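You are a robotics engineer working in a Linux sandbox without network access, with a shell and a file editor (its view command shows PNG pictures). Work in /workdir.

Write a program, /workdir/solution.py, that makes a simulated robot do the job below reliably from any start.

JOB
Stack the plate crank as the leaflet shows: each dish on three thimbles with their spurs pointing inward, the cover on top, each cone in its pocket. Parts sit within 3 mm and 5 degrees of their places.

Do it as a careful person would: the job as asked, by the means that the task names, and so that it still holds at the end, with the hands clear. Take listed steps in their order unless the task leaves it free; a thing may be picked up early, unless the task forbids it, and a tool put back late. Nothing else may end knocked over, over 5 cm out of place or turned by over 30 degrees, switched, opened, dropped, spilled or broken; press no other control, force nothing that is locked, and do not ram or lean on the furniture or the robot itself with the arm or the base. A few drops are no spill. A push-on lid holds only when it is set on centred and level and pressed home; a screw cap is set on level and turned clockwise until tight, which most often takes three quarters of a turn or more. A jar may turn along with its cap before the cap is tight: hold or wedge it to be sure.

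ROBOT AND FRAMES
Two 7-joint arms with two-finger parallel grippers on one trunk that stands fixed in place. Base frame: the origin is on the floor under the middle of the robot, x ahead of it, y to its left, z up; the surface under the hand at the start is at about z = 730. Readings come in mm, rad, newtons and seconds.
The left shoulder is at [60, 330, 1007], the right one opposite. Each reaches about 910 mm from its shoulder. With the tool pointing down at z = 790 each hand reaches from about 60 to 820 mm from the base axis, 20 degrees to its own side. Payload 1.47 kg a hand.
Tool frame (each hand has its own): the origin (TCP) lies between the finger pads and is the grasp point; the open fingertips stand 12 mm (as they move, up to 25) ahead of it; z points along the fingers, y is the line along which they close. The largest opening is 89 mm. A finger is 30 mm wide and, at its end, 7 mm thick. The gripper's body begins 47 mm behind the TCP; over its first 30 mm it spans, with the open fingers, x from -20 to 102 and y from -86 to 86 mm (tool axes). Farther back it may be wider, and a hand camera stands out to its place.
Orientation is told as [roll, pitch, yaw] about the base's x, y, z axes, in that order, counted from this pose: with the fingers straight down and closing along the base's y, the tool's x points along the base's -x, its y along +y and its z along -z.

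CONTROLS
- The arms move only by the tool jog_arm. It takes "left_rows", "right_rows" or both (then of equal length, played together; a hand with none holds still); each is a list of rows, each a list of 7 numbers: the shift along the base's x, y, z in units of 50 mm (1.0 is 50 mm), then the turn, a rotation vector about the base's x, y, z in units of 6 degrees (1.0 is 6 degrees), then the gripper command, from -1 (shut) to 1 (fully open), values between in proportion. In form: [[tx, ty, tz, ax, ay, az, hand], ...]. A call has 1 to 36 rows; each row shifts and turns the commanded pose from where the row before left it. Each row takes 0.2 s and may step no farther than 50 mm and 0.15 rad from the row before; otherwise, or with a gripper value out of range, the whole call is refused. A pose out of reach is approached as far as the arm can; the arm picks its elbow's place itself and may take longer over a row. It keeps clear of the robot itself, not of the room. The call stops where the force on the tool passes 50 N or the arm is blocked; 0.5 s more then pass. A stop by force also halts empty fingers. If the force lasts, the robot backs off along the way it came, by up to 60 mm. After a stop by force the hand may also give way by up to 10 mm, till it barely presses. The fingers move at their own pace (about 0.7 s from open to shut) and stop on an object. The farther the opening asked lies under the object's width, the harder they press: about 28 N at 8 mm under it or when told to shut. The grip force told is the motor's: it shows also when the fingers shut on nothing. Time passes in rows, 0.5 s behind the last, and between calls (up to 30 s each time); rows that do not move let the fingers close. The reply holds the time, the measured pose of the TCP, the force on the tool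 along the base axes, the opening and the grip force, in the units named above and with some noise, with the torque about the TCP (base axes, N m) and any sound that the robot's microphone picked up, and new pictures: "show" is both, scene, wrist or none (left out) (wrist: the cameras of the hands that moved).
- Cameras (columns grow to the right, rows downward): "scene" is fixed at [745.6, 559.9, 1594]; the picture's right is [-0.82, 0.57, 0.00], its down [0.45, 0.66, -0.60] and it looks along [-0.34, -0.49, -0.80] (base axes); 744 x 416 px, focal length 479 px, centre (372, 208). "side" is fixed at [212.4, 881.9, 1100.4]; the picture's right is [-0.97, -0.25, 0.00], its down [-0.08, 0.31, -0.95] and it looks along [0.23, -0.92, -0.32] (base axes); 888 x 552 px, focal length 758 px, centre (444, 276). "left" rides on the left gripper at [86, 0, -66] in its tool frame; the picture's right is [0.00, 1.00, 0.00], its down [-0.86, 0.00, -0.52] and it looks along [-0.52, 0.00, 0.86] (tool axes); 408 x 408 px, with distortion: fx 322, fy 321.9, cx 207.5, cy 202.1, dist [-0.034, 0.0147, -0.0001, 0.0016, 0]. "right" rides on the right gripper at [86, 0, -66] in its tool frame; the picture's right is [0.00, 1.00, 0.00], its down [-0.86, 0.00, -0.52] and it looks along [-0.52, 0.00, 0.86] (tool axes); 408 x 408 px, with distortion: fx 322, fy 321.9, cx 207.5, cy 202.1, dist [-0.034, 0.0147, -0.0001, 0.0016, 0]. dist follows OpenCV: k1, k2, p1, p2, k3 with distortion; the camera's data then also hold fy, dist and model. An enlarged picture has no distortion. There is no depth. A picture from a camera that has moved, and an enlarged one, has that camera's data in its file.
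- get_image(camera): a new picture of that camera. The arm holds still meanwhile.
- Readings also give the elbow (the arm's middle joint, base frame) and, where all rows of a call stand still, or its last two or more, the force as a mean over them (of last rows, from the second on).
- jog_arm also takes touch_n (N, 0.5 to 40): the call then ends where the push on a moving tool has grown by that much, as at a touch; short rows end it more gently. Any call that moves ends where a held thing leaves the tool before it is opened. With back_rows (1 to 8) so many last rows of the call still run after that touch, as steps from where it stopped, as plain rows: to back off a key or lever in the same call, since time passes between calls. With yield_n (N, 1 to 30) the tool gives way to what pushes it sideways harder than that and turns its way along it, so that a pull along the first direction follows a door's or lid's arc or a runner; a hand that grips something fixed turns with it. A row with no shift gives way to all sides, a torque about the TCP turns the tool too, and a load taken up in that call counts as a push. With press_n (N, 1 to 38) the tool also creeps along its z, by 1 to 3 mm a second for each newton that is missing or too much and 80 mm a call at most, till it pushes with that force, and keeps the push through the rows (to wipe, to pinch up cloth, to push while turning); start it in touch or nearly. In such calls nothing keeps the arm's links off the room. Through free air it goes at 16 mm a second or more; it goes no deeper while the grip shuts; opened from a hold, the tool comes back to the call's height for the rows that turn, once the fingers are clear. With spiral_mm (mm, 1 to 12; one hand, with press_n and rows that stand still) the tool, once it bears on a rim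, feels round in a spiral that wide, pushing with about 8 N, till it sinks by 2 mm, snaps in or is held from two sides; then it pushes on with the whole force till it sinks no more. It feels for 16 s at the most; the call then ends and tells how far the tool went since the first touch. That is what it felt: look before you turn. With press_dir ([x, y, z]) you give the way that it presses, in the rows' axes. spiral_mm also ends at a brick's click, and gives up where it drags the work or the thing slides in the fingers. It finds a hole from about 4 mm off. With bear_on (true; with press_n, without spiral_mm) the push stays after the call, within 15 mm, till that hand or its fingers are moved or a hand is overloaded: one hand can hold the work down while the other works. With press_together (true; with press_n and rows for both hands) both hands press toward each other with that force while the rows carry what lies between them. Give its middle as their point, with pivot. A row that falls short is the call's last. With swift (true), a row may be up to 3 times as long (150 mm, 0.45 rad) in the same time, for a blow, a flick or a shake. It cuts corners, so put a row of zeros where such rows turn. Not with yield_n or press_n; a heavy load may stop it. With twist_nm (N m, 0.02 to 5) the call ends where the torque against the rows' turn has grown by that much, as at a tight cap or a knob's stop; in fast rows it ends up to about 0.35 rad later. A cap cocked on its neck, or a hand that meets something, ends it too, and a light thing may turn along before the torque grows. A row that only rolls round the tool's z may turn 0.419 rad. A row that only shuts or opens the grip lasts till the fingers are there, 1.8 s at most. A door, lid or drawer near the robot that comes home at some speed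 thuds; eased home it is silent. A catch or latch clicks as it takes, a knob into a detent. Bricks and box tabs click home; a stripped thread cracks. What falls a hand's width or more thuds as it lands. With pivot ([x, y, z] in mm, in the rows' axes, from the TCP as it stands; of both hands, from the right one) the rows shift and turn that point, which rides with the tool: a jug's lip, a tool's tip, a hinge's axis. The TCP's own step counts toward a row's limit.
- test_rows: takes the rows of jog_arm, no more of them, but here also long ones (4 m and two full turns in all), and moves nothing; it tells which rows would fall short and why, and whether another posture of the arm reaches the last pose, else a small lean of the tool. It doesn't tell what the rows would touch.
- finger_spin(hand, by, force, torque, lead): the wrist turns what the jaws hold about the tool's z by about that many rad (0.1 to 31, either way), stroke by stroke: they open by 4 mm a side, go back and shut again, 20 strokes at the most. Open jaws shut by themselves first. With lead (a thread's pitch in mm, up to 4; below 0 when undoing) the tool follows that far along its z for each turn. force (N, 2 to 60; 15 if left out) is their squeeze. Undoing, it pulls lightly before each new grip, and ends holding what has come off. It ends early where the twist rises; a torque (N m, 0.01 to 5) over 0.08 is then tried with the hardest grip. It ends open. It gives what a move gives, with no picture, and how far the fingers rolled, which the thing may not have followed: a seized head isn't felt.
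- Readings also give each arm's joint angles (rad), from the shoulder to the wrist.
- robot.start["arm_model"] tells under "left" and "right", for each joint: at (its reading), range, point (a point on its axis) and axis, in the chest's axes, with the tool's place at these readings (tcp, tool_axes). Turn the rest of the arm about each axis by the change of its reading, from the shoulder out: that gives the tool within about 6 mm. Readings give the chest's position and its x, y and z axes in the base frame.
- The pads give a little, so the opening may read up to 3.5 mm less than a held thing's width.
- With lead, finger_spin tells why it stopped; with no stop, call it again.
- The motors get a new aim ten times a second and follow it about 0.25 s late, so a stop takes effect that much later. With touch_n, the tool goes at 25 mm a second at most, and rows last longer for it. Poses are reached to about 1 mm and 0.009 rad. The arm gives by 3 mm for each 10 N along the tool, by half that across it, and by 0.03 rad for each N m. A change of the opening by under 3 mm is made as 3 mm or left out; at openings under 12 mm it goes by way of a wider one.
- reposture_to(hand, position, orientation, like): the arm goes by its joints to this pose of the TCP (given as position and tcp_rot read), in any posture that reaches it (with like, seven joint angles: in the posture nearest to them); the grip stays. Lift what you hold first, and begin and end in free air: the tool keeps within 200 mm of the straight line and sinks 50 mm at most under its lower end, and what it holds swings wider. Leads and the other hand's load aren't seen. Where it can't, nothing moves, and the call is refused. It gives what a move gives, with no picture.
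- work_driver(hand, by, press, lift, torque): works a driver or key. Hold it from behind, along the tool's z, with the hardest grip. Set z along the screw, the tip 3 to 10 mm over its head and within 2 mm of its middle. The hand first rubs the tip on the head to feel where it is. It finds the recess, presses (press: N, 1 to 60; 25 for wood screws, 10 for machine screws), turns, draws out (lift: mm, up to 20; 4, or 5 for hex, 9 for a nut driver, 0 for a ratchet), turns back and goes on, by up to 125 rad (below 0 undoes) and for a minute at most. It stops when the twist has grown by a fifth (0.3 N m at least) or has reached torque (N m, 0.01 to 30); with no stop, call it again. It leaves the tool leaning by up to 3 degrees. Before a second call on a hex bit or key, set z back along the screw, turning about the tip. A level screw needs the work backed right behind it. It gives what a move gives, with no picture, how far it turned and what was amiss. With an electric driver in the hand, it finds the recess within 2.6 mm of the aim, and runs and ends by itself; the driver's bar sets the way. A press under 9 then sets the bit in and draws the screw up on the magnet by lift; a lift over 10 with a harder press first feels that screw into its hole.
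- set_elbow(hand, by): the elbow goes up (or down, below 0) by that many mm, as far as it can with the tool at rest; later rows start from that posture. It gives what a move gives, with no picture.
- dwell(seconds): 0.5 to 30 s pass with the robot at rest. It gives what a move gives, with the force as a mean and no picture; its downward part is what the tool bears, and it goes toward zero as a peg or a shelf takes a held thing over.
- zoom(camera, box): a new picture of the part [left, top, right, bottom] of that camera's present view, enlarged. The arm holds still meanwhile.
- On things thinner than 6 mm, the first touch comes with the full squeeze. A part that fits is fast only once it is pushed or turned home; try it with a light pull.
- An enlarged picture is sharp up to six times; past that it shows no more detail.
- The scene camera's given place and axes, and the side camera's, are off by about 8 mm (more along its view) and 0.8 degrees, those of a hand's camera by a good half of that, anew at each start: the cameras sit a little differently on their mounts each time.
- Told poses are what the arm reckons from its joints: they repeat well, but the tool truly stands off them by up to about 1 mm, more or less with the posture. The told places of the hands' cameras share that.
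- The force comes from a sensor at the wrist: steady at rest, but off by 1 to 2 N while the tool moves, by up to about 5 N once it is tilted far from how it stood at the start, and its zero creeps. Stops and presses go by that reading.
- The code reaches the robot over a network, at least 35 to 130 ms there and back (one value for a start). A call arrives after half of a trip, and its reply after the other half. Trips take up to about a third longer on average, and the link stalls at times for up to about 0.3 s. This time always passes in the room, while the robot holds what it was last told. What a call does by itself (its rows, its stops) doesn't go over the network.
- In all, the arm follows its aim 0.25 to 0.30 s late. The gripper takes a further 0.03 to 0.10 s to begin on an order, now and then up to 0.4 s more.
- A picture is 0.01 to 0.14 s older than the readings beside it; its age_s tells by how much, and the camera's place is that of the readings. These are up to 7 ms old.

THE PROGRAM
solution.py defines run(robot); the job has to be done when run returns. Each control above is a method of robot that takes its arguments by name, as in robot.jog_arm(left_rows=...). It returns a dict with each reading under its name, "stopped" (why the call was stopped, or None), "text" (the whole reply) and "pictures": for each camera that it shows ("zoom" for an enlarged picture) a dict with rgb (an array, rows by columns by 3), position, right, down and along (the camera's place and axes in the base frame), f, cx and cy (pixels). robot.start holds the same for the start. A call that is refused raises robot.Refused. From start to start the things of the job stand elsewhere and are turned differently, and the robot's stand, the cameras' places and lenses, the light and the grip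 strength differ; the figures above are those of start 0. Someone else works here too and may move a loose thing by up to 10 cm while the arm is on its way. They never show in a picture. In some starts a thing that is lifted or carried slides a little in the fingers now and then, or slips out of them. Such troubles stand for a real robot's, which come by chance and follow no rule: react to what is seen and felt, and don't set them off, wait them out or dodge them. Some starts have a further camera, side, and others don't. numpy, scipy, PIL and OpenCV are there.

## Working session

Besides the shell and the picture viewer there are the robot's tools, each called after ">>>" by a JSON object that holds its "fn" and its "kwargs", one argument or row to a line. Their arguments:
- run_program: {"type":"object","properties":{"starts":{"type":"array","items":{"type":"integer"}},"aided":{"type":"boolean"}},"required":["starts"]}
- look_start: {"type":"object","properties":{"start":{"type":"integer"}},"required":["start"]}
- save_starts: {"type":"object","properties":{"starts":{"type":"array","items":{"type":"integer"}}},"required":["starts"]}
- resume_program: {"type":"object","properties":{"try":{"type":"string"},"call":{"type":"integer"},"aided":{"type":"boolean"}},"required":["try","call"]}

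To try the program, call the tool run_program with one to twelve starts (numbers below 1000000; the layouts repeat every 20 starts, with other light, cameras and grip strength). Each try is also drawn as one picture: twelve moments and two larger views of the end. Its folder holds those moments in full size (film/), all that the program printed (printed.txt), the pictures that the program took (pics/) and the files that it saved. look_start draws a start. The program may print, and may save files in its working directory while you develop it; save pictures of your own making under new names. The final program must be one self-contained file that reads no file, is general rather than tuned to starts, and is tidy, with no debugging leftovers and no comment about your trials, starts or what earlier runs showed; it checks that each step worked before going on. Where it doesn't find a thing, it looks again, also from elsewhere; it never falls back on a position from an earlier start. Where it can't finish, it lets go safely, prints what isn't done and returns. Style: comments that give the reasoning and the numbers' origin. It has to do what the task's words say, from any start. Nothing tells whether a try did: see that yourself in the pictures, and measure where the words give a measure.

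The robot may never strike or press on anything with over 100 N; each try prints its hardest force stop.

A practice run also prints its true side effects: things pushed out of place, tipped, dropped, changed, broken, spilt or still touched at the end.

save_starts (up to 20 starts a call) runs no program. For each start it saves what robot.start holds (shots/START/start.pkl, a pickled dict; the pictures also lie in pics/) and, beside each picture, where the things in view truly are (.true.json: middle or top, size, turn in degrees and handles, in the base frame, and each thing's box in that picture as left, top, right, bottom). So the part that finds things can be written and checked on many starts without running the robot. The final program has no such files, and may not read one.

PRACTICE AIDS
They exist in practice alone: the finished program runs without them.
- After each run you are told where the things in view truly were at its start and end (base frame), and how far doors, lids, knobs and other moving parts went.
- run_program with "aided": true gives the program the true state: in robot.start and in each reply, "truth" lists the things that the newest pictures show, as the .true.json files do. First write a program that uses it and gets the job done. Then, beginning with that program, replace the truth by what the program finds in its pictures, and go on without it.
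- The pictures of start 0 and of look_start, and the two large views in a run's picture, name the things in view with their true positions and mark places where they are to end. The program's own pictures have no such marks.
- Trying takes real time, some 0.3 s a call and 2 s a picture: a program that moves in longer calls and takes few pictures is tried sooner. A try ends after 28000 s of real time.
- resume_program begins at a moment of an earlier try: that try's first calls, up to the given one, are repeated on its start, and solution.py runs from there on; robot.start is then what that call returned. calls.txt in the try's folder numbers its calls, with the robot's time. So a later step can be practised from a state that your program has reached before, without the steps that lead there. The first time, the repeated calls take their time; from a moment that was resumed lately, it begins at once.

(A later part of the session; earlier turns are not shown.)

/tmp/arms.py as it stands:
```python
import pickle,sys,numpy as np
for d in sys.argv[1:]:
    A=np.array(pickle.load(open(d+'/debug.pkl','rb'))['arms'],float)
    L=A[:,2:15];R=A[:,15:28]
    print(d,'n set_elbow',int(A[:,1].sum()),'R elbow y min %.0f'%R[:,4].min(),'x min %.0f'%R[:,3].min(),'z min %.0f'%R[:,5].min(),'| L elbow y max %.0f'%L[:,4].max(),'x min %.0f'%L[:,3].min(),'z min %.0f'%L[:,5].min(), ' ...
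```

```bash
cd /workdir && cat dev/ends.py; python3 dev/ends.py runs/048_start*; awk -F'[][ ]' '$2>=340 && $2<=400' runs/048_start158/debug.txt | cut -c1-250; grep -h "STOP\|SOUND" runs/048_*/debug.txt | cut -c1-200 | sed 's/\[[0-9]* [0-9]*s\]//' | sort | uniq -c | sort -rn | head -20
```

```text
"""last three views of each run, two runs a row"""
import sys, glob, cv2, numpy as np
T=[]
for r in sys.argv[1:]:
    for f in sorted(glob.glob(f'{r}/pics/*_zoom.png'), key=lambda f: int(f.split('/')[-1].split('_')[0]))[-3:]:
        im = cv2.resize(cv2.imread(f), (330, 330), interpolation=cv2.INTER_AREA)
        cv2.putText(im, r.split('/')[-1], (4, 16), 0, 0.5, (0, 255, 255), 1); T.append(im)
while len(T)%6: T.append(T[0]*0)
cv2.imwrite('pics/a.png', np.vstack([np.hstack(T[i:i+6]) for i in range(0,len(T),6)]))
[340 506s]   measure_held v52 thimble q0.59 (503.0,65.2,862.6) y-60.4 t0.2 d(0.1,0.2,-0.0|0.0,0.2,0.3) n1
[340 506s]   measure_held v52 thimble q0.59 (503.1,65.2,862.7) y-60.4 t0.2 d(0.1,0.2,-0.0|0.0,0.2,0.3) n27
[340 506s]   measure_stack v52 base q0.73 L1083 (530.8,14.8,741.6) y179.5 t0.0 d(-0.2,-0.2,-0.4|0.0,0.0,-0.1)
[340 506s]   measure_stack v52 base q0.73 L1083 (530.8,14.7,741.6) y179.5 t0.0 d(-0.2,-0.3,-0.4|0.0,0.0,-0.2)
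[340 506s]   measure_stack v52 base q0.73 L1083 (530.7,14.8,741.5) y179.5 t0.1 d(-0.1,0.0,-0.1|0.0,0.0,0.0)
[341 508s]   fingers 0 22.1 [-0.1 -0.5 -0.6]
[342 510s]   feel False d(-0.2,-0.2,0.5|-0.1,-0.2,0.0) [ 0.  -0.6 -0.7] 22.1
[343 513s] STOP stopped in row 12 (right hand): the force on the tool changed by as much as was asked; the commanded pose now lies on the row's line, as far along as the tool got [([502.2, 65.5, 855.4], 22.1)]
[343 513s]   feel True d(-0.2,0.3,3.2|-0.1,0.2,0.1) [ 0.  -0.7 -0.2] 22.1
[343 513s]   eased thimble d(-0.2,0.3,0.7|-0.1,0.2,0.1)
[344 514s]   fingers 32 32.8 [ 0.  -0.8 -0.5]
[346 515s]   measure_stack v53 base q0.75 L686 (531.1,14.9,742.3) y179.7 t0.0 d(0.2,-0.1,0.3|0.0,0.0,0.0)
[346 515s]   measure_stack v53 base q0.75 L687 (531.1,14.9,742.3) y179.7 t0.0 d(0.2,-0.1,0.3|0.0,0.0,0.1)
[346 515s]   measure_stack v53 base q0.75 L686 (531.2,14.9,742.4) y179.7 t0.1 d(0.0,-0.0,0.1|0.0,0.0,-0.0)
[346 515s]   misfit v53 thimble q0.65 (502.3,65.4,818.5) y-60.4 t0.2 d(-0.1,0.1,0.1|-0.1,-0.2,-0.1) n1
[347 515s] plan pink dish (440.8,204.2,742.0) y-0.0 t0.7 right cost 0.9 to (531.0,15.0,827.0) y-60.3 t0.0 L1/0 w8 az90 lean0 at[41.  0. 32.] tw -68/-3 0.2s
[351 519s]   sight v54 pink dish q0.87 (439.9,205.0,741.8) y-105.0 t0.1 d(-0.9,0.8,-0.2|0.0,-0.1,0.0) n1
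[353 524s]   feel False d(0.2,-0.1,0.3|-0.1,0.1,0.0) [-0.1 -1.  -1.1] 24.8
[354 525s]   fingers 0 0.0 [-0.2 -0.6 -0.6]
[355 526s]   fingers 24 23.9 [-0.1 -0.5 -0.6]
[355 526s] !! Trying again: the jaws closed to 0 mm on the pink dish.
[363 534s]   measure_stack v55 base q0.64 L8788 (531.4,14.9,742.4) y179.7 t0.0 d(0.4,-0.1,0.4|0.0,0.0,-0.0)
[363 534s]   measure_stack v55 base q0.64 L8788 (531.4,14.9,742.4) y179.7 t0.0 d(0.4,-0.1,0.4|0.0,0.0,0.0)
[363 534s]   measure_stack v55 base q0.64 L8792 (531.4,14.9,742.4) y179.7 t0.1 d(-0.0,0.0,0.0|0.0,0.0,0.0)
[363 534s]   misfit v55 green dish q0.79 (531.7,14.6,797.0) y179.7 t1.0 d(0.4,-0.2,-0.4|-0.1,-1.0,0.0) n1
[363 534s]   misfit v55 thimble q0.55 (502.1,-35.2,818.5) y59.1 t0.5 d(0.0,0.0,0.1|0.2,-0.5,-0.6) n24
[363 534s]   misfit v55 thimble q0.58 (588.9,14.9,818.5) y179.4 t0.5 d(-0.5,0.5,0.1|-0.5,-0.2,-0.3) n24
[363 534s]   misfit v55 thimble q0.59 (503.1,65.0,818.5) y-60.2 t0.3 d(0.4,-0.2,0.0|-0.2,-0.3,0.2) n24
[363 534s] stock 0s pink dish [440. 205. 742.], white dish [565. 365. 741.], cover [670. 354. 741.], orange cone [ 700. -355.  742.], yellow cone [ 696. -268.  742.], purple cone [ 752. -330.  730.], thimble [ 627. -378.  742.], thimble [ 510. -361. 
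[364 534s] plan pink dish (439.9,205.0,741.8) y-105.0 t0.1 right cost 1.0 to (531.0,15.0,827.0) y179.7 t0.0 L0/0 w8 az-90 lean0 at[41.  0. 32.] tw 80/51 0.3s
[367 546s]   sight v58 pink dish q0.07 (446.3,201.6,742.0) y-135.0 t0.0 d(6.4,-3.4,0.0|0.0,0.0,0.0) n1
[375 556s]   propped v59 dish q0.90 (504.7,179.9,742.2) y-1.4 t0.6 d(3.4,-1.7,-7.8|0.0,-0.6,-1.4) n7
[375 556s] stock 1s white dish [565. 365. 741.], cover [670. 354. 741.], orange cone [ 700. -355.  742.], yellow cone [ 696. -268.  742.], purple cone [ 752. -330.  730.], thimble [ 627. -378.  742.], thimble [ 510. -361.  743.], thimble [ 624. -336.
[375 556s] !! Trying again: the pink dish isn't where it was seen.
[383 564s]   measure_stack v62 base q0.65 L8794 (531.3,15.1,742.2) y179.6 t0.0 d(0.3,0.1,0.2|0.0,0.0,-0.0)
[383 564s]   measure_stack v62 base q0.65 L8794 (531.3,15.1,742.2) y179.7 t0.0 d(0.3,0.1,0.2|0.0,0.0,-0.0)
[383 564s]   measure_stack v62 base q0.65 L8796 (531.3,15.1,742.2) y179.7 t0.1 d(-0.0,0.0,-0.0|0.0,0.0,-0.0)
[383 564s]   misfit v62 green dish q0.79 (531.8,14.8,796.8) y179.6 t1.2 d(0.5,-0.2,-0.4|0.3,-1.2,0.0) n1
[383 564s]   misfit v62 thimble q0.56 (502.2,-35.0,818.2) y59.1 t0.6 d(0.2,-0.0,-0.0|0.1,-0.6,-0.5) n24
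[383 564s]   misfit v62 thimble q0.59 (588.9,14.9,818.1) y179.1 t0.5 d(-0.4,0.2,-0.1|-0.4,0.2,-0.6) n24
[383 564s]   misfit v62 thimble q0.60 (503.2,65.4,818.4) y-60.4 t0.7 d(0.6,0.0,0.2|0.0,-0.7,-0.0) n24
[383 564s] stock 0s white dish [565. 365. 741.], cover [670. 354. 741.], orange cone [ 700. -355.  742.], yellow cone [ 696. -268.  742.], purple cone [ 752. -330.  730.], thimble [ 627. -378.  742.], thimble [ 510. -361.  743.], thimble [ 624. -336.
[384 564s] plan pink dish (504.6,179.9,742.3) y0.0 t0.2 right cost 1.0 to (531.0,15.0,827.0) y179.7 t0.0 L0/0 w8 az-90 lean0 at[41.  0. 32.] tw 86/51 0.4s
[387 577s]   sight v65 pink dish q0.90 (504.1,179.7,742.2) y-135.0 t0.1 d(-0.5,-0.2,0.2|0.0,-0.1,-0.0) n1
[389 581s]   feel False d(-0.1,-0.0,0.5|0.2,-0.1,-0.1) [ 0.1 -0.6 -0.1] 23.9
[390 582s]   fingers 0 7.1 [-0.2 -0.4 -0.3]
[395 588s]   measure_held v66 pink dish q0.83 (531.0,15.0,871.7) y179.9 t0.2 d(0.3,0.3,0.2|0.1,0.1,0.0) n1
[395 588s]   measure_held v66 pink dish q0.83 (531.0,15.0,871.7) y179.9 t0.2 d(0.3,0.3,0.2|0.1,0.1,0.0) n27
[395 588s]   measure_stack v66 base q0.72 L1742 (531.4,14.8,742.6) y179.4 t0.1 d(0.4,-0.2,0.6|0.0,0.1,-0.2)
[395 588s]   measure_stack v66 base q0.72 L1742 (531.4,14.9,742.5) y179.4 t0.1 d(0.4,-0.2,0.5|0.0,0.1,-0.2)
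[395 588s]   measure_stack v66 base q0.72 L1742 (531.4,14.9,742.5) y179.4 t0.1 d(-0.0,0.0,-0.0|0.0,0.0,-0.0)
[396 590s]   fingers 0 7.1 [-0.1 -0.6 -1.4]
[397 591s]   feel False d(0.0,0.1,0.0|0.1,0.2,-0.0) [ 0.  -0.7 -1.1] 7.1
[398 596s]   feel False d(0.2,0.6,0.7|0.1,0.1,-0.0) [ 0.  -0.6 -1. ] 7.1
[399 597s]   fingers 18 18.5 [ 0.  -0.7 -0.1]
      1  STOP stopped in row 9 (right hand): the force on the tool changed by as much as was asked; the commanded pose now lies on the row's line, as far along as the tool got [([577.7, 31.5, 792.4]
      1  STOP stopped in row 9 (right hand): the force on the tool changed by as much as was asked; the commanded pose now lies on the row's line, as far along as the tool got [([546.6, -72.4, 782.7],
      1  STOP stopped in row 9 (right hand): the force on the tool changed by as much as was asked; the commanded pose now lies on the row's line, as far along as the tool got [([534.2, 28.9, 795.8]
      1  STOP stopped in row 9 (right hand): the force on the tool changed by as much as was asked; the commanded pose now lies on the row's line, as far along as the tool got [([477.5, -88.5, 782.4],
      1  STOP stopped in row 9 (right hand): the force on the tool changed by as much as was asked; the commanded pose now lies on the row's line, as far along as the tool got [([433.0, -33.8, 782.2],
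      1  STOP stopped in row 9 (right hand): the force on the tool changed by as much as was asked; the commanded pose now lies on the row's line, as far along as the tool got [([378.0, -38.5, 782.1],
      1  STOP stopped in row 9 (right hand): the force on the tool changed by as much as was asked; the commanded pose now lies on the row's line, as far along as the tool got [([340.0, -79.6, 792.9
      1  STOP stopped in row 9 (right hand): the force on the tool changed by as much as was asked; the commanded pose now lies on the row's line, as far along as the tool got [([329.8, -37.8, 793.0
      1  STOP stopped in row 9 (left hand): the force on the tool changed by as much as was asked; the commanded pose now lies on the row's line, as far along as the tool got [([381.0, -40.7, 782.7],
      1  STOP stopped in row 9 (left hand): the force on the tool changed by as much as was asked; the commanded pose now lies on the row's line, as far along as the tool got [([332.1, -22.5, 800.2]
      1  STOP stopped in row 8 (right hand): the force on the tool changed by as much as was asked; the commanded pose now lies on the row's line, as far along as the tool got [([577.6, -169.3, 796.
      1  STOP stopped in row 8 (right hand): the force on the tool changed by as much as was asked; the commanded pose now lies on the row's line, as far along as the tool got [([485.6, 34.6, 795.7]
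      1  STOP stopped in row 8 (right hand): the force on the tool changed by as much as was asked; the commanded pose now lies on the row's line, as far along as the tool got [([434.0, -123.3, 799.
      1  STOP stopped in row 8 (right hand): the force on the tool changed by as much as was asked; the commanded pose now lies on the row's line, as far along as the tool got [([286.3, -177.6, 799.
      1  STOP stopped in row 8 (left hand): the force on the tool changed by as much as was asked; the commanded pose now lies on the row's line, as far along as the tool got [([432.2, -13.6, 800.5]
      1  STOP stopped in row 7 (right hand): the force on the tool changed by as much as was asked; the commanded pose now lies on the row's line, as far along as the tool got [([379.2, -37.1, 796.3
      1  STOP stopped in row 7 (right hand): the force on the tool changed by as much as was asked; the commanded pose now lies on the row's line, as far along as the tool got [([363.1, -138.3, 795.
      1  STOP stopped in row 7 (right hand): the force on the tool changed by as much as was asked; the commanded pose now lies on the row's line, as far along as the tool got [([330.9, 10.9, 795.9]
      1  STOP stopped in row 7 (right hand): the force on the tool changed by as much as was asked; the commanded pose now lies on the row's line, as far along as the tool got [([330.3, -43.0, 796.0
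      1  STOP stopped in row 7 (right hand): the force on the tool changed by as much as was asked; the commanded pose now lies on the row's line, as far along as the tool got [([288.8, -134.1, 797.
```

View /workdir/pics/a.png

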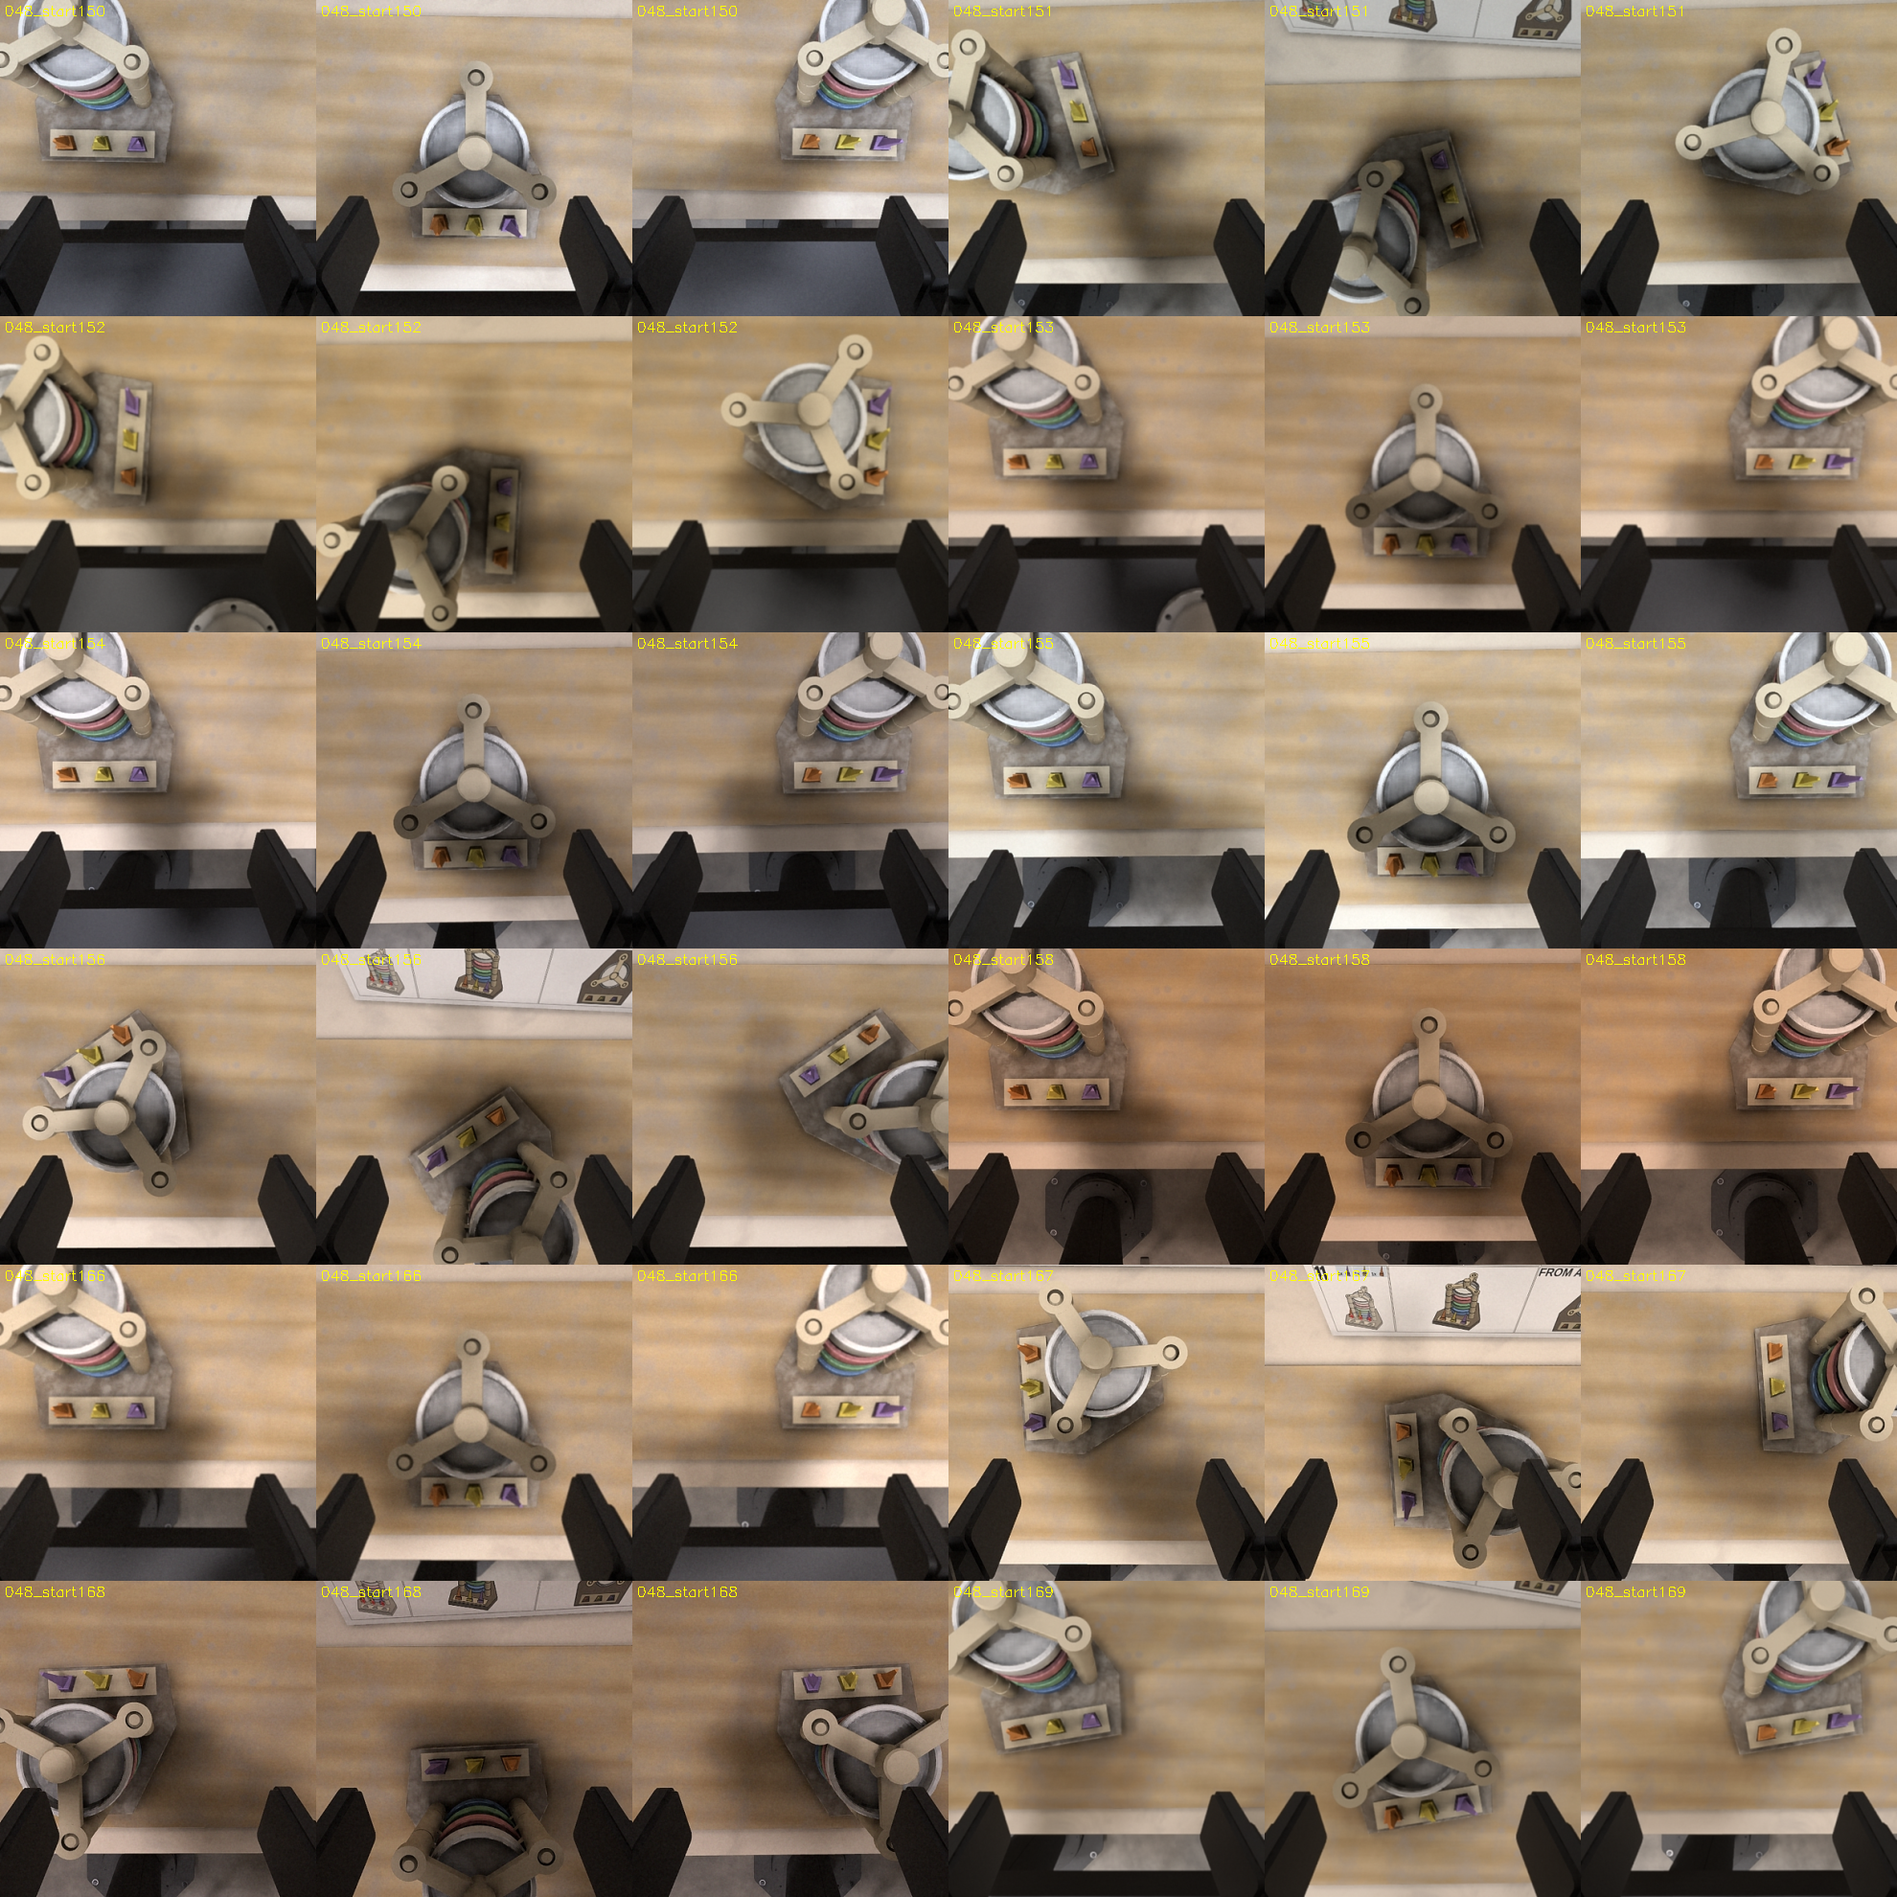

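```bash
cd /workdir && cat src/30_vision.py
```

```text
# ----------------------------------------------------------------------------------------------
# Vision: the parts are as pale as the board, so they are found and measured by their edges
# ----------------------------------------------------------------------------------------------

def log_colours(rgb):
    """Brightness and two colour contrasts on a log scale, so that shade doesn't weaken edges.

    Adding a tenth of the range first keeps the grain of dark areas from being blown up.
    """
    red, green, blue = np.moveaxis(np.log(np.asarray(rgb, np.float32) + 25), -1, 0)
    return np.stack([(red + green + blue) / 3, 1.5 * (red - blue), 1.5 * green - 0.75 * (red + blue)], -1)


# The two colour contrasts of the glazes, the cones and the bare ceramic, read off pictures of them.
TINTS = {'blue': (-0.62, -0.02), 'green': (-0.03, 0.3), 'pink': (0.48, -0.24), 'white': (0.04, 0.0),
         'orange': (1.4, 0.08), 'yellow': (1.2, 0.4), 'purple': (-0.08, -0.36), 'ceramic': (0.33, 0.045)}


def off_colour(tint, colour):
    """Below 1 where a tint passes for the colour; shade and light shift the first contrast more."""
    return norm((tint - TINTS[colour]) / (0.4, 0.18), axis=-1)


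def edge_energy(signal):
    """Per pixel: the squared gradient, and the same times cos and sin of twice its direction."""
    gx, gy = (cv2.Sobel(signal, -1, *order, scale=1 / 8) for order in ((1, 0), (0, 1)))
    xx, yy, xy = (np.einsum('ijk,ijk->ij', a, b) for a, b in ((gx, gx), (gy, gy), (gx, gy)))
    return np.dstack([xx + yy, xx - yy, 2 * xy])


def sample(image, pixels):
    return cv2.remap(image, pixels.astype(np.float32), None, cv2.INTER_LINEAR)


class View:
    """An undistorted picture from a hand's camera, with the tool's pose at that moment."""

    def __init__(self, hand, picture):
        self.hand, self.rgb, self.f = hand, picture['rgb'], picture['f']
        self.centre = np.array([picture['cx'], picture['cy']]) - 0.5
        self.told_tool = pose(-hand.offset) @ hand.pose
        # An enlarged picture has pixels to spare: smoothing them brings out faint edges in shade.
        self.blur = max(0.9, 0.65 * self.f / hand.lens['f'])
        self.signal = log_colours(cv2.GaussianBlur(self.rgb.astype(np.float32), (0, 0), self.blur))
        self.energy = edge_energy(self.signal)
        # Usable pixels: not the picture's border, and not the fingers with a margin round them.
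        self.usable = np.zeros(self.rgb.shape[:2], np.float32)
        self.usable[3:-3, 3:-3] = 1
        for corners in finger_solids(hand.opening):
            points = moved(inv(hand.mount), corners + np.sign(corners - corners.mean(0)) * hand.mount_doubt)
            cv2.fillConvexPoly(self.usable, cv2.convexHull(self.pixels(points).round().astype(np.int32)), 0)
        # Most pixels lie on no edge, so the median tells what noise and wood grain give. The
        # second term is half a grey level, the least that a picture without noise resolves.
        self.faint = 2 * np.median(self.energy[self.usable > 0, 0]) + (0.003 / self.blur) ** 2

    @property
    def tool(self):
        """Worked out anew each time, so that a later calibration corrects earlier views too."""
        return pose(self.hand.offset) @ self.told_tool

    @property
    def camera(self):
        return self.tool @ self.hand.mount

    def pixels(self, points):
        """Where points that are given in the camera's own frame show."""
        return self.f * points[..., :2] / np.maximum(points[..., 2:], 1) + self.centre

    def project(self, points):
        return self.pixels(moved(inv(self.camera), points))

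    def shows(self, points):
        return sample(self.usable, self.project(np.atleast_2d(points))[None])[0] > 0.99

    def tint(self, points):
        """The two colour contrasts at these points, less the camera's colour cast."""
        return sample(self.signal, self.project(points))[..., 1:] - self.hand.cast


def camera_pose(picture):
    axes = np.array([picture['right'], picture['down'], picture['along']], float).T
    return pose(picture['position'], Rotation.from_matrix(axes).as_matrix())


class Edges:
    """What a view shows across the predicted edges of some things, up to `reach` mm either way."""

    def __init__(self, view, things, others, reach):
        camera = view.camera
        eye = camera[:3, 3]
        rows = []
        for thing in things:
            shape = thing.shape
            shown = shape.seen_from(moved(inv(thing.pose), eye))
            points = moved(thing.pose, shape.points[shown])
            keep = view.shows(points) if len(points) else np.zeros(0, bool)
            for other in (*things, *others):
                if other is not thing and keep.any():
                    into = inv(other.pose)
                    keep[keep] = ~other.shape.hides(moved(into, points[keep]), moved(into, eye))
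            rows.append(np.c_[points, shape.tangents[shown] @ thing.pose[:3, :3].T, shape.lengths[shown]][keep])
        rows = np.vstack(rows)
        self.count = len(rows)
        if not self.count:
            return
        self.points = rows[:, :3]
        local = moved(inv(camera), self.points)
        pixels = view.pixels(local)
        along = view.project(self.points + 0.1 * rows[:, 3:6]) - pixels
        self.pixel = local[:, 2] / view.f                               # mm a pixel
        self.slack = local[:, 2] / 250                                  # mm that 0.2 degrees at the arm make
        self.lengths = rows[:, 6] * norm(along, axis=1) * self.pixel / 0.1      # as foreshortened
        along /= norm(along, axis=1)[:, None] + 1e-9
        across = np.c_[-along[:, 1], along[:, 0]]
        # How far each edge moves across itself (mm) as the thing, or else the camera, moves.
        slope = np.c_[across, -np.sum(across * local[:, :2], 1) / local[:, 2]]
        self.slope = slope @ camera[:3, :3].T
        self.by_camera = -np.c_[slope, np.cross(local, slope)]
        # Along a short line across each sample, look for peaks of the gradient in that direction.
        self.half = int(max(2, reach / self.pixel.mean())) + 2
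        steps = np.arange(-self.half, self.half + 1)
        lines = pixels[:, None] + steps[None, :, None] * across[:, None]
        energy = sum(sample(view.energy, lines + k * view.blur * along[:, None]) for k in (-1, 0, 1)) / 3
        total, cos, sin = np.moveaxis(energy, -1, 0)
        aligned = cos * (across[:, :1] ** 2 - across[:, 1:] ** 2) + sin * 2 * across[:, :1] * across[:, 1:]
        rise = np.sqrt(np.maximum(total + aligned, 0) / 2)
        before, here, after = rise[:, :-2], rise[:, 1:-1], rise[:, 2:]
        peak = (here > before) & (here >= after) & (sample(view.usable, lines[:, 1:-1]) > 0.99)
        # Strength: near 1 for a clear edge that runs the right way, 0 for one 30 degrees off.
        self.strength = peak * np.maximum((2 * aligned - total) / (total + view.faint), 0)[:, 1:-1]
        vertex = 0.5 * (before - after) / (before - 2 * here + after - 1e-9)    # of a parabola through the peak
        self.offsets = (steps[1:-1] + peak * vertex) * self.pixel[:, None]

    def by_motion(self, origin):
        """How far each edge moves across itself as the things shift, or turn about this origin."""
        return np.c_[self.slope, np.cross(self.points - origin, self.slope)]

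    def support(self, shifts, width):
        """The matched length of edge for each column of shifts (mm), with a tolerance of `width`."""
        spread = max(1.0, width / self.pixel.mean())
        table = cv2.dilate(self.strength.astype(np.float32), np.ones((1, 1 + 2 * int(spread / 2 + 0.5))))
        table = np.pad(cv2.GaussianBlur(table, (2 * int(2 * spread) + 1, 1), spread / 2), ((0, 0), (1, 1)))
        index = np.clip(np.rint(shifts / self.pixel[:, None]).astype(int) + self.half, 0, 2 * self.half)
        return self.lengths @ np.take_along_axis(table, index, 1)

    def nearest(self, width):
        """For each edge sample the offset (mm) and the weight of the likeliest edge near it."""
        merit = self.strength * np.exp(-0.5 * (self.offsets / np.maximum(width, self.slack[:, None])) ** 2)
        rows, best = np.arange(self.count), merit.argmax(1)
        return self.offsets[rows, best], merit[rows, best]


# Trial steps that fill a box in six dimensions; the first is no step at all.
SCATTER = np.random.default_rng(0).uniform(-1, 1, (1500, 6)) * (np.arange(1500) > 0)[:, None]
# A hand camera's told place is off by about 5 mm, more along its view, and 0.5 degrees.
MOUNT_ERROR = doubt(5, 10, 0.5, 0.5)


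def fit(things, views, spread, others=(), reach=5.0, axes=np.eye(3), calibrate=False):
    """Moves the things, as one rigid body, until their edges lie on those in the views.

    `spread` tells how well their present pose is known (see doubt), along `axes`; `others` may
    hide them. With `calibrate` the camera's mount is corrected as well. Returns the share of
    the visible edges that are matched, and their length in mm.
    """
    prior = things[0].pose
    frame = np.kron(np.eye(2), axes)
    hand = views[0].hand

    def look(width):
        return [e for e in (Edges(view, things, others, width) for view in views) if e.count]

    def move(step):
        motion = nudged(things[0].pose, step) @ inv(things[0].pose)
        for thing in things:
            thing.pose = motion @ thing.pose

    # Parallel edges lie as little as 5 mm apart, so first try many poses at once, for the whole
    # pattern of edges; only then is each edge drawn to its nearest match.
    edges = look(1.5 * reach)
    if edges:
        slopes = [e.by_motion(prior[:3, 3]) for e in edges]
        box = np.minimum(2 * spread, np.r_[[reach] * 3, [min(0.35, reach / things[0].shape.half.max())] * 3])
        best = np.zeros(6)
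        for scale in (1.0, 0.35):
            trials = best + (SCATTER * box * scale) @ frame.T
            best = trials[np.argmax(sum(e.support(s @ trials.T, reach * scale / 4) for e, s in zip(edges, slopes)))]
        move(best)
    # The tolerance narrows to 0.5 mm, about a pixel of the camera at its working distance.
    for width in np.maximum((reach / 4, reach / 6, 0, 0), 0.5):
        edges = look(2.5 * width)
        if not edges:
            return 0.0, 0.0
        slopes = np.vstack([np.c_[e.by_motion(things[0].pose[:3, 3]) @ frame, e.by_camera] for e in edges])
        offsets, merits = np.hstack([e.nearest(width) for e in edges])
        lengths, slack = np.hstack([(e.lengths, e.slack) for e in edges])
        # Every 5 mm of edge counts as one reading, the better the nearer it is to the camera.
        weights = merits * lengths / 5 / (0.7 * slack) ** 2
        strayed = np.r_[frame.T @ step_between(prior, things[0].pose),
                        calibrate * step_between(np.eye(4), inv(hand.told_mount) @ hand.mount)]
        stiffness = np.r_[spread, MOUNT_ERROR * (1 if calibrate else 1e-5)] ** -2.0
        step = np.zeros(12)
        for _ in range(4):              # least squares, with ever less weight on edges that don't agree
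            robust = weights / (1 + ((slopes @ step - offsets) / np.maximum(width, slack)) ** 2)
            step = np.linalg.solve(slopes.T @ (slopes * robust[:, None]) + np.diag(stiffness),
                                   slopes.T @ (robust * offsets) - stiffness * strayed)
        move(frame @ step[:6])
        if calibrate:
            hand.mount = hand.mount @ nudged(np.eye(4), step[6:])
    return merits @ lengths / lengths.sum(), lengths.sum()


def best_fit(thing, guesses, views, spread, others, reach, axes=np.eye(3), penalty=lambda at: 0.0):
    """Fits from each guess and keeps the best; the first is the likeliest and wins near ties.

    Returns the share of matched edges, scaled down where less than half a small part (60 mm) shows.
    """
    results = []
    for k, guess in enumerate(guesses):
        fitted = thing.at(guess)
        share, length = fit([fitted], views, spread, others, reach, axes)
        results.append((share * min(1, length / 60) + 0.02 * (k == 0) - penalty(fitted.pose), fitted.pose))
    share, thing.pose = max(results, key=lambda result: result[0])
    return share


def fit_mount(base, views):
    """Corrects the camera's mount and the base's pose together, from views on all sides of the base.

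    A wrong mount displaces the base differently in each view, by more than its parallel edges lie
    apart. So it is first fitted in each view by itself, and the mount is made to explain these fits.
    Returns the least share of matched edges among them, and how many pixels they still disagree.
    """
    hand, start, spread = views[0].hand, base.pose, doubt(15, 0.05, 0.05, 4)
    # Together the guesses reach 24 mm, three times what the mount's error makes at this distance.
    guesses = [flat(x, y) @ start for x, y in itertools.product((0, -12, 12), repeat=2)]
    shares, pixels = [], []
    for view in views:
        shares.append(best_fit(base, guesses, [view], doubt(6, 8, 0.5, 2), (), 12))
        pixels.append(view.project(base.corners))

    def misses():
        return np.subtract([view.project(base.corners) for view in views], pixels)

    def errors(sigmas):
        """The corners' misses share one cause in each view, so it takes several to count as one reading."""
        base.pose = nudged(start, sigmas[:6] * spread)
        hand.mount = hand.told_mount @ nudged(np.eye(4), sigmas[6:] * MOUNT_ERROR)
        return np.r_[misses().ravel() / 5, sigmas]

    errors(least_squares(errors, np.zeros(12)).x)
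    fit([base], views, spread, reach=4, calibrate=True)
    return min(shares), norm(misses(), axis=2).max()


def evenly_matched(thing, views, others):
    """The share of matched edges in the direction where it is least, so that a mere line counts little.

    It is scaled down where under 100 mm of edge show, about one view of a small part.
    """
    edges = [e for e in (Edges(view, [thing], others, 1.25) for view in views) if e.count]
    if not edges:
        return 0.0
    merits, lengths = np.hstack([(e.nearest(0.5)[1], e.lengths) for e in edges])
    across = np.hstack([np.arctan2(e.slope[:, 1], e.slope[:, 0]) for e in edges])
    weights = lengths[:, None] * np.cos(across[:, None] - np.radians(np.arange(0, 180, 30))) ** 4
    return (merits @ weights / weights.sum(0)).min() * min(1, lengths.sum() / 100)


class Plan:
    """Views redrawn as seen from straight above, one layer for each height, and merged.

    An edge falls on the same cell in all views only in the layer of its true height, so a part's
    outline can be searched for anywhere by shifting and adding layers.
    """

    def __init__(self, views, xs, ys, cell):
        self.views, self.cell, self.layers = views, cell, {}
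        self.grid = np.stack(np.meshgrid(np.arange(*xs, cell), np.arange(*ys, cell)), -1)

    def redrawn(self, z):
        """Each view's signal on the cells of the plane at height z, and which of the cells it shows."""
        for view in self.views:
            pixels = view.project(np.dstack([self.grid, np.full(self.grid.shape[:2], z)]))
            usable = cv2.erode(np.uint8(sample(view.usable, pixels) > 0.99), np.ones((3, 3)))
            if usable.any():
                blur = max(0.3, 0.4 * self.cell * view.f / (view.camera[2, 3] - z))
                yield sample(cv2.GaussianBlur(view.signal, (0, 0), blur), pixels), usable

    def layer(self, z):
        """Twice the edges' direction as a complex number; of full length well above 1.5 % contrast a cell."""
        if z not in self.layers:
            field, count = np.zeros(self.grid.shape, np.float32), np.zeros(self.grid.shape[:2], np.float32)
            for signal, usable in self.redrawn(z):
                energy = edge_energy(signal)
                field += energy[..., 1:] * (usable / (energy[..., 0] + 0.015 ** 2))[..., None]
                count += usable
            field = cv2.GaussianBlur(field / np.maximum(count, 1)[..., None], (0, 0), 0.7)
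            self.layers[z] = field[..., 0] - 1j * field[..., 1]
        return self.layers[z]

    def tinted(self, z, colours):
        """The cells that show one of these colours at height z, or lie within 6 mm of one that does."""
        points = np.dstack([self.grid, np.full(self.grid.shape[:2], z)])
        found = np.zeros(self.grid.shape[:2], np.uint8)
        for view in self.views:
            tint, usable = view.tint(points), sample(view.usable, view.project(points)) > 0.99
            for colour in colours:
                found |= usable & (off_colour(tint, colour) < 1)
        return cv2.dilate(cv2.erode(found, np.ones((2, 2))), np.ones((2 * int(6 / self.cell) + 1,) * 2)) > 0

    def search(self, kind, rest, yaws, count, *grounds):
        """The `count` best poses for a thing that rests in the given way, best first.

        `grounds` give the heights that it may rest on, for all cells or for each; nan rules one out.
        """
        shape, size = SHAPES[kind], self.grid.shape[:2]
        pad = int(shape.radius / self.cell) + 1
        padded = [cv2.getOptimalDFTSize(n + pad) for n in size]
        spectra = {}
        best, which, tried = np.full(size, -1.0, np.float32), np.zeros(size, int), []
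        grounds = np.array([np.broadcast_to(ground, size) for ground in grounds])
        # The pattern: the level edges that show from above, sorted into layers 4 mm apart.
        shown = shape.seen_from(moved(inv(rest), moved(rest, shape.middle) + (0, 0, 400)))
        shown = shown[np.abs(shape.tangents[shown] @ rest[2, :3]) < 0.5]
        for level in np.unique(grounds[np.isfinite(grounds)]):
            heights = 4 * np.rint((moved(rest, shape.points[shown])[:, 2] + level) / 4)
            for yaw in yaws:
                at = flat(z=level, yaw=yaw) @ rest
                cells = np.rint(moved(at, shape.points[shown])[:, :2] / self.cell).astype(int)
                tangents = shape.tangents[shown] @ at[:2, :3].T
                votes = -shape.lengths[shown] * np.exp(2j * np.arctan2(tangents[:, 1], tangents[:, 0]))
                total = 0               # the correlation at all cells at once, by Fourier transform
                for z in np.unique(heights):
                    if z not in spectra:
                        spectra[z] = fft2(self.layer(z), padded)
                    stamp, here = np.zeros(padded, np.complex64), heights == z
                    np.add.at(stamp, (-cells[here, 1] % padded[0], -cells[here, 0] % padded[1]), votes[here])
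                    total = total + spectra[z] * fft2(stamp)
                score = ifft2(total).real[:size[0], :size[1]] / shape.lengths[shown].sum()
                score[(grounds != level).all(0)] = -1
                which[score > best] = len(tried)
                best = np.maximum(best, score)
                tried.append(at)
        peaks = np.argwhere((best == cv2.dilate(best, np.ones((9, 9)))) & (best > 0))
        peaks = sorted(map(tuple, peaks), key=lambda p: -best[p])[:count]
        return [pose((*self.grid[p], 0)) @ tried[which[p]] for p in peaks]
```

```bash
cd /workdir && awk -F'[][ ]' '$2>=590' runs/048_start168/debug.txt | grep -v "measure_stack\|propped" | cut -c1-230 | head -70; python3 /tmp/arms.py runs/048_* 2>&1 | tail -30
```

```text
[590 930s]   sight v90 purple cone q0.76 (739.9,-349.6,736.3) y67.4 t64.2 d(0.2,5.0,-11.5|3.7,22.6,9.8) n25
[591 930s] plan purple cone (739.9,-349.6,736.3) y67.4 t64.2 right cost 10.9 to (599.3,-184.3,742.0) y0.0 t0.0 L29/35 w9.5 az-73 lean-35 at[  6. -20.  47.] tw -14/-86 0.4s
[592 930s] plan purple cone (599.3,-184.3,742.0) y0.0 t0.0 right cost 6.3 to (562.9,34.8,758.0) y2.7 t0.0 L8/8 w21 az16 lean-8 at[17.  2. 34.] tw 1/-17 1.9s
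[598 969s]   sight v92 purple cone q0.77 (739.8,-349.8,736.2) y67.4 t64.0 d(-0.2,-0.2,-0.0|-0.3,0.2,0.0) n25
[603 980s]   feel False d(0.5,-0.0,0.9|-0.1,0.3,-0.1) [ 0.  -0.7  1. ] 23.5
[604 981s]   fingers 0 7.5 [-0.1 -0.8  1.5]
[608 987s] STOP stopped in row 4 (right hand): the held thing left the tool; the commanded pose is now the measured one [([625.5, -230.6, 840.4], 0.0)]
[608 987s] !! Trying again: the right hand ended 33 mm from its goal (stopped in row 4 (right hand): the held thing left the tool; the commanded pose is now the measured one).
[609 988s]   fingers 0 0.0 [-0.3 -0.6  0.3]
[610 988s]   fingers 19.5 20.0 [-0.3 -0.6  0.4]
[617 997s] stock 5s purple cone [ 654. -226.  750.] t90
[623 1007s]   misfit v97 cover q0.69 (480.7,-12.9,878.0) y-117.5 t0.4 d(0.1,0.2,0.2|-0.2,-0.0,-0.0) n1
[623 1007s] stock 0s purple cone [ 654. -226.  750.] t90
[624 1007s] plan purple cone (653.8,-226.0,749.7) y115.4 t90.0 right cost 10.6 to (499.6,-198.8,750.0) y0.0 t90.0 L0/0 w57.0 az-90 lean-0 at[-19.   0.  28.] tw -61/-77 0.5s
[625 1007s] plan purple cone (499.6,-198.8,750.0) y0.0 t90.0 right cost 8.0 to (524.3,-184.5,742.0) y0.0 t0.0 L28/62 w9.5 az0 lean62 at[-23.  -0.  44.] tw 12/-18 0.5s
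[632 1046s]   sight v100 purple cone q0.83 (654.0,-225.1,749.4) y128.0 t90.0 d(0.2,0.9,-0.3|0.1,0.1,0.0) n25
[637 1059s]   feel False d(-0.9,-0.0,0.4|-0.1,0.3,0.0) [-0.6 -0.7  0.7] 69.6
[638 1061s]   fingers 0 56.8 [-0.5 -0.7  0.7]
[642 1067s]   feel False d(-0.3,-0.1,-0.1|0.1,-0.2,-0.1) [-0.3 -0.5  0.5] 56.8
[643 1069s]   feel False d(0.3,0.1,0.5|0.1,-0.2,-0.1) [-0.2 -0.8  0.6] 56.8
[644 1070s]   fingers 67.0 66.7 [-0.2 -0.8  0.8]
[646 1071s] plan purple cone (499.6,-198.8,750.0) y0.0 t90.0 right cost 14.3 to (449.3,-159.7,742.0) y-30.0 t0.0 L28/62 w9.5 az0 lean62 at[-23.  -0.  44.] tw 12/-56 0.4s
[647 1071s] plan purple cone (449.3,-159.7,742.0) y-30.0 t0.0 right cost 6.3 to (562.9,34.8,758.0) y2.7 t0.0 L8/8 w21 az16 lean-8 at[17.  2. 34.] tw -36/-17 2.3s
[654 1114s]   sight v102 purple cone q0.79 (500.6,-198.2,749.2) y16.5 t89.7 d(0.9,0.5,-0.8|0.1,-0.3,0.8) n25
[659 1125s]   feel False d(0.3,-0.3,0.6|0.2,-0.1,0.3) [-0.3 -0.6  0.3] 23.5
[660 1126s]   fingers 0 8.1 [-0.3 -0.5  0.4]
[665 1136s]   feel False d(-0.2,-0.0,-0.7|0.0,-0.1,-0.0) [ 0.3 -0.8  0.7] 8.1
[666 1138s]   feel False d(-0.1,-0.0,0.4|0.0,-0.2,-0.1) [-0.1 -0.9  2.1] 8.1
[667 1139s]   fingers 19.5 19.7 [ 0.  -0.8  0.5]
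[669 1140s] plan purple cone (449.3,-159.7,742.0) y-30.0 t0.0 right cost 6.3 to (562.9,34.8,758.0) y2.7 t0.0 L8/8 w21 az16 lean-8 at[17.  2. 34.] tw -36/-17 2.4s
[673 1147s]   sight v104 purple cone q0.89 (450.2,-155.9,741.8) y-34.9 t0.1 d(1.0,3.8,-0.2|0.0,0.1,-4.9) n18
[675 1152s]   feel False d(-0.2,-0.1,0.6|-0.0,0.2,-0.1) [-0.4 -0.6  0.6] 31.6
[676 1153s]   fingers 0 21.2 [-0.6 -0.6  0.4]
[682 1161s]   measure_held v105 purple cone q0.74 (563.1,33.8,803.4) y2.7 t0.2 d(-0.3,-0.1,-0.9|-0.1,-0.1,-0.1) n1
[682 1161s]   measure_held v105 purple cone q0.73 (563.7,34.0,804.1) y2.9 t0.9 d(0.3,-0.1,-1.7|0.0,-0.8,-0.3) n27
[683 1162s]   fingers 0 21.2 [-0.5 -0.3  0.3]
[684 1165s]   feel False d(-0.1,-0.6,-0.5|0.0,0.2,-0.0) [-0.4 -0.4  0.4] 21.2
[685 1167s] STOP stopped in row 10 (right hand): the force on the tool changed by as much as was asked; the commanded pose now lies on the row's line, as far along as the tool got [([579.5, 37.1, 790.7], 21.2)]
[685 1167s]   feel True d(-0.1,-0.5,3.1|-0.1,0.1,-0.0) [-0.5 -0.8  0.9] 21.2
[685 1167s]   eased purple cone d(-0.1,-0.5,0.6|-0.1,0.1,-0.0)
[686 1168s]   fingers 31 30.7 [-0.5 -0.7  0.7]
[688 1170s]   misfit v106 purple cone q0.76 (563.0,34.2,757.7) y3.0 t0.0 d(0.2,-0.4,0.5|0.0,-0.0,0.4) n1
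[695 1178s]   misfit v107 cover q0.67 (480.8,-13.0,877.6) y-117.4 t0.6 d(-0.0,0.3,0.2|-0.2,0.4,-0.1) n1
[695 1178s] stock 0s 
[695 1178s] !! The crank is stacked.
runs/048_start150 n set_elbow 20 R elbow y min -452 x min -210 z min 1107 | L elbow y max 525 x min -205 z min 1141 R j1 -36.0 67.0 L j1 -16.0 104.0
runs/048_start151 n set_elbow 17 R elbow y min -445 x min -208 z min 1111 | L elbow y max 440 x min -204 z min 1122 R j1 -50.0 62.0 L j1 -27.0 71.0
runs/048_start152 n set_elbow 25 R elbow y min -536 x min -208 z min 1045 | L elbow y max 464 x min -202 z min 1140 R j1 -36.0 77.0 L j1 -23.0 94.0
runs/048_start153 n set_elbow 33 R elbow y min -552 x min -230 z min 1017 | L elbow y max 470 x min -204 z min 1139 R j1 -71.0 77.0 L j1 -22.0 93.0
runs/048_start154 n set_elbow 20 R elbow y min -477 x min -208 z min 1110 | L elbow y max 454 x min -207 z min 1136 R j1 -57.0 50.0 L j1 -19.0 103.0
runs/048_start155 n set_elbow 58 R elbow y min -536 x min -209 z min 1117 | L elbow y max 442 x min -207 z min 1138 R j1 -174.0 42.0 L j1 -15.0 74.0
runs/048_start156 n set_elbow 18 R elbow y min -447 x min -208 z min 1110 | L elbow y max 438 x min -203 z min 1141 R j1 -44.0 55.0 L j1 -50.0 80.0
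runs/048_start158 n set_elbow 25 R elbow y min -453 x min -210 z min 1078 | L elbow y max 422 x min -204 z min 1140 R j1 -40.0 72.0 L j1 -20.0 79.0
runs/048_start166 n set_elbow 18 R elbow y min -407 x min -209 z min 1128 | L elbow y max 528 x min -205 z min 1119 R j1 -54.0 51.0 L j1 -17.0 96.0
runs/048_start167 n set_elbow 31 R elbow y min -497 x min -210 z min 1122 | L elbow y max 428 x min -208 z min 1132 R j1 -50.0 83.0 L j1 -16.0 72.0
runs/048_start168 n set_elbow 26 R elbow y min -460 x min -206 z min 1103 | L elbow y max 470 x min -205 z min 1138 R j1 -41.0 52.0 L j1 -25.0 78.0
runs/048_start169 n set_elbow 21 R elbow y min -459 x min -205 z min 1103 | L elbow y max 520 x min -208 z min 1133 R j1 -63.0 84.0 L j1 -19.0 85.0
```

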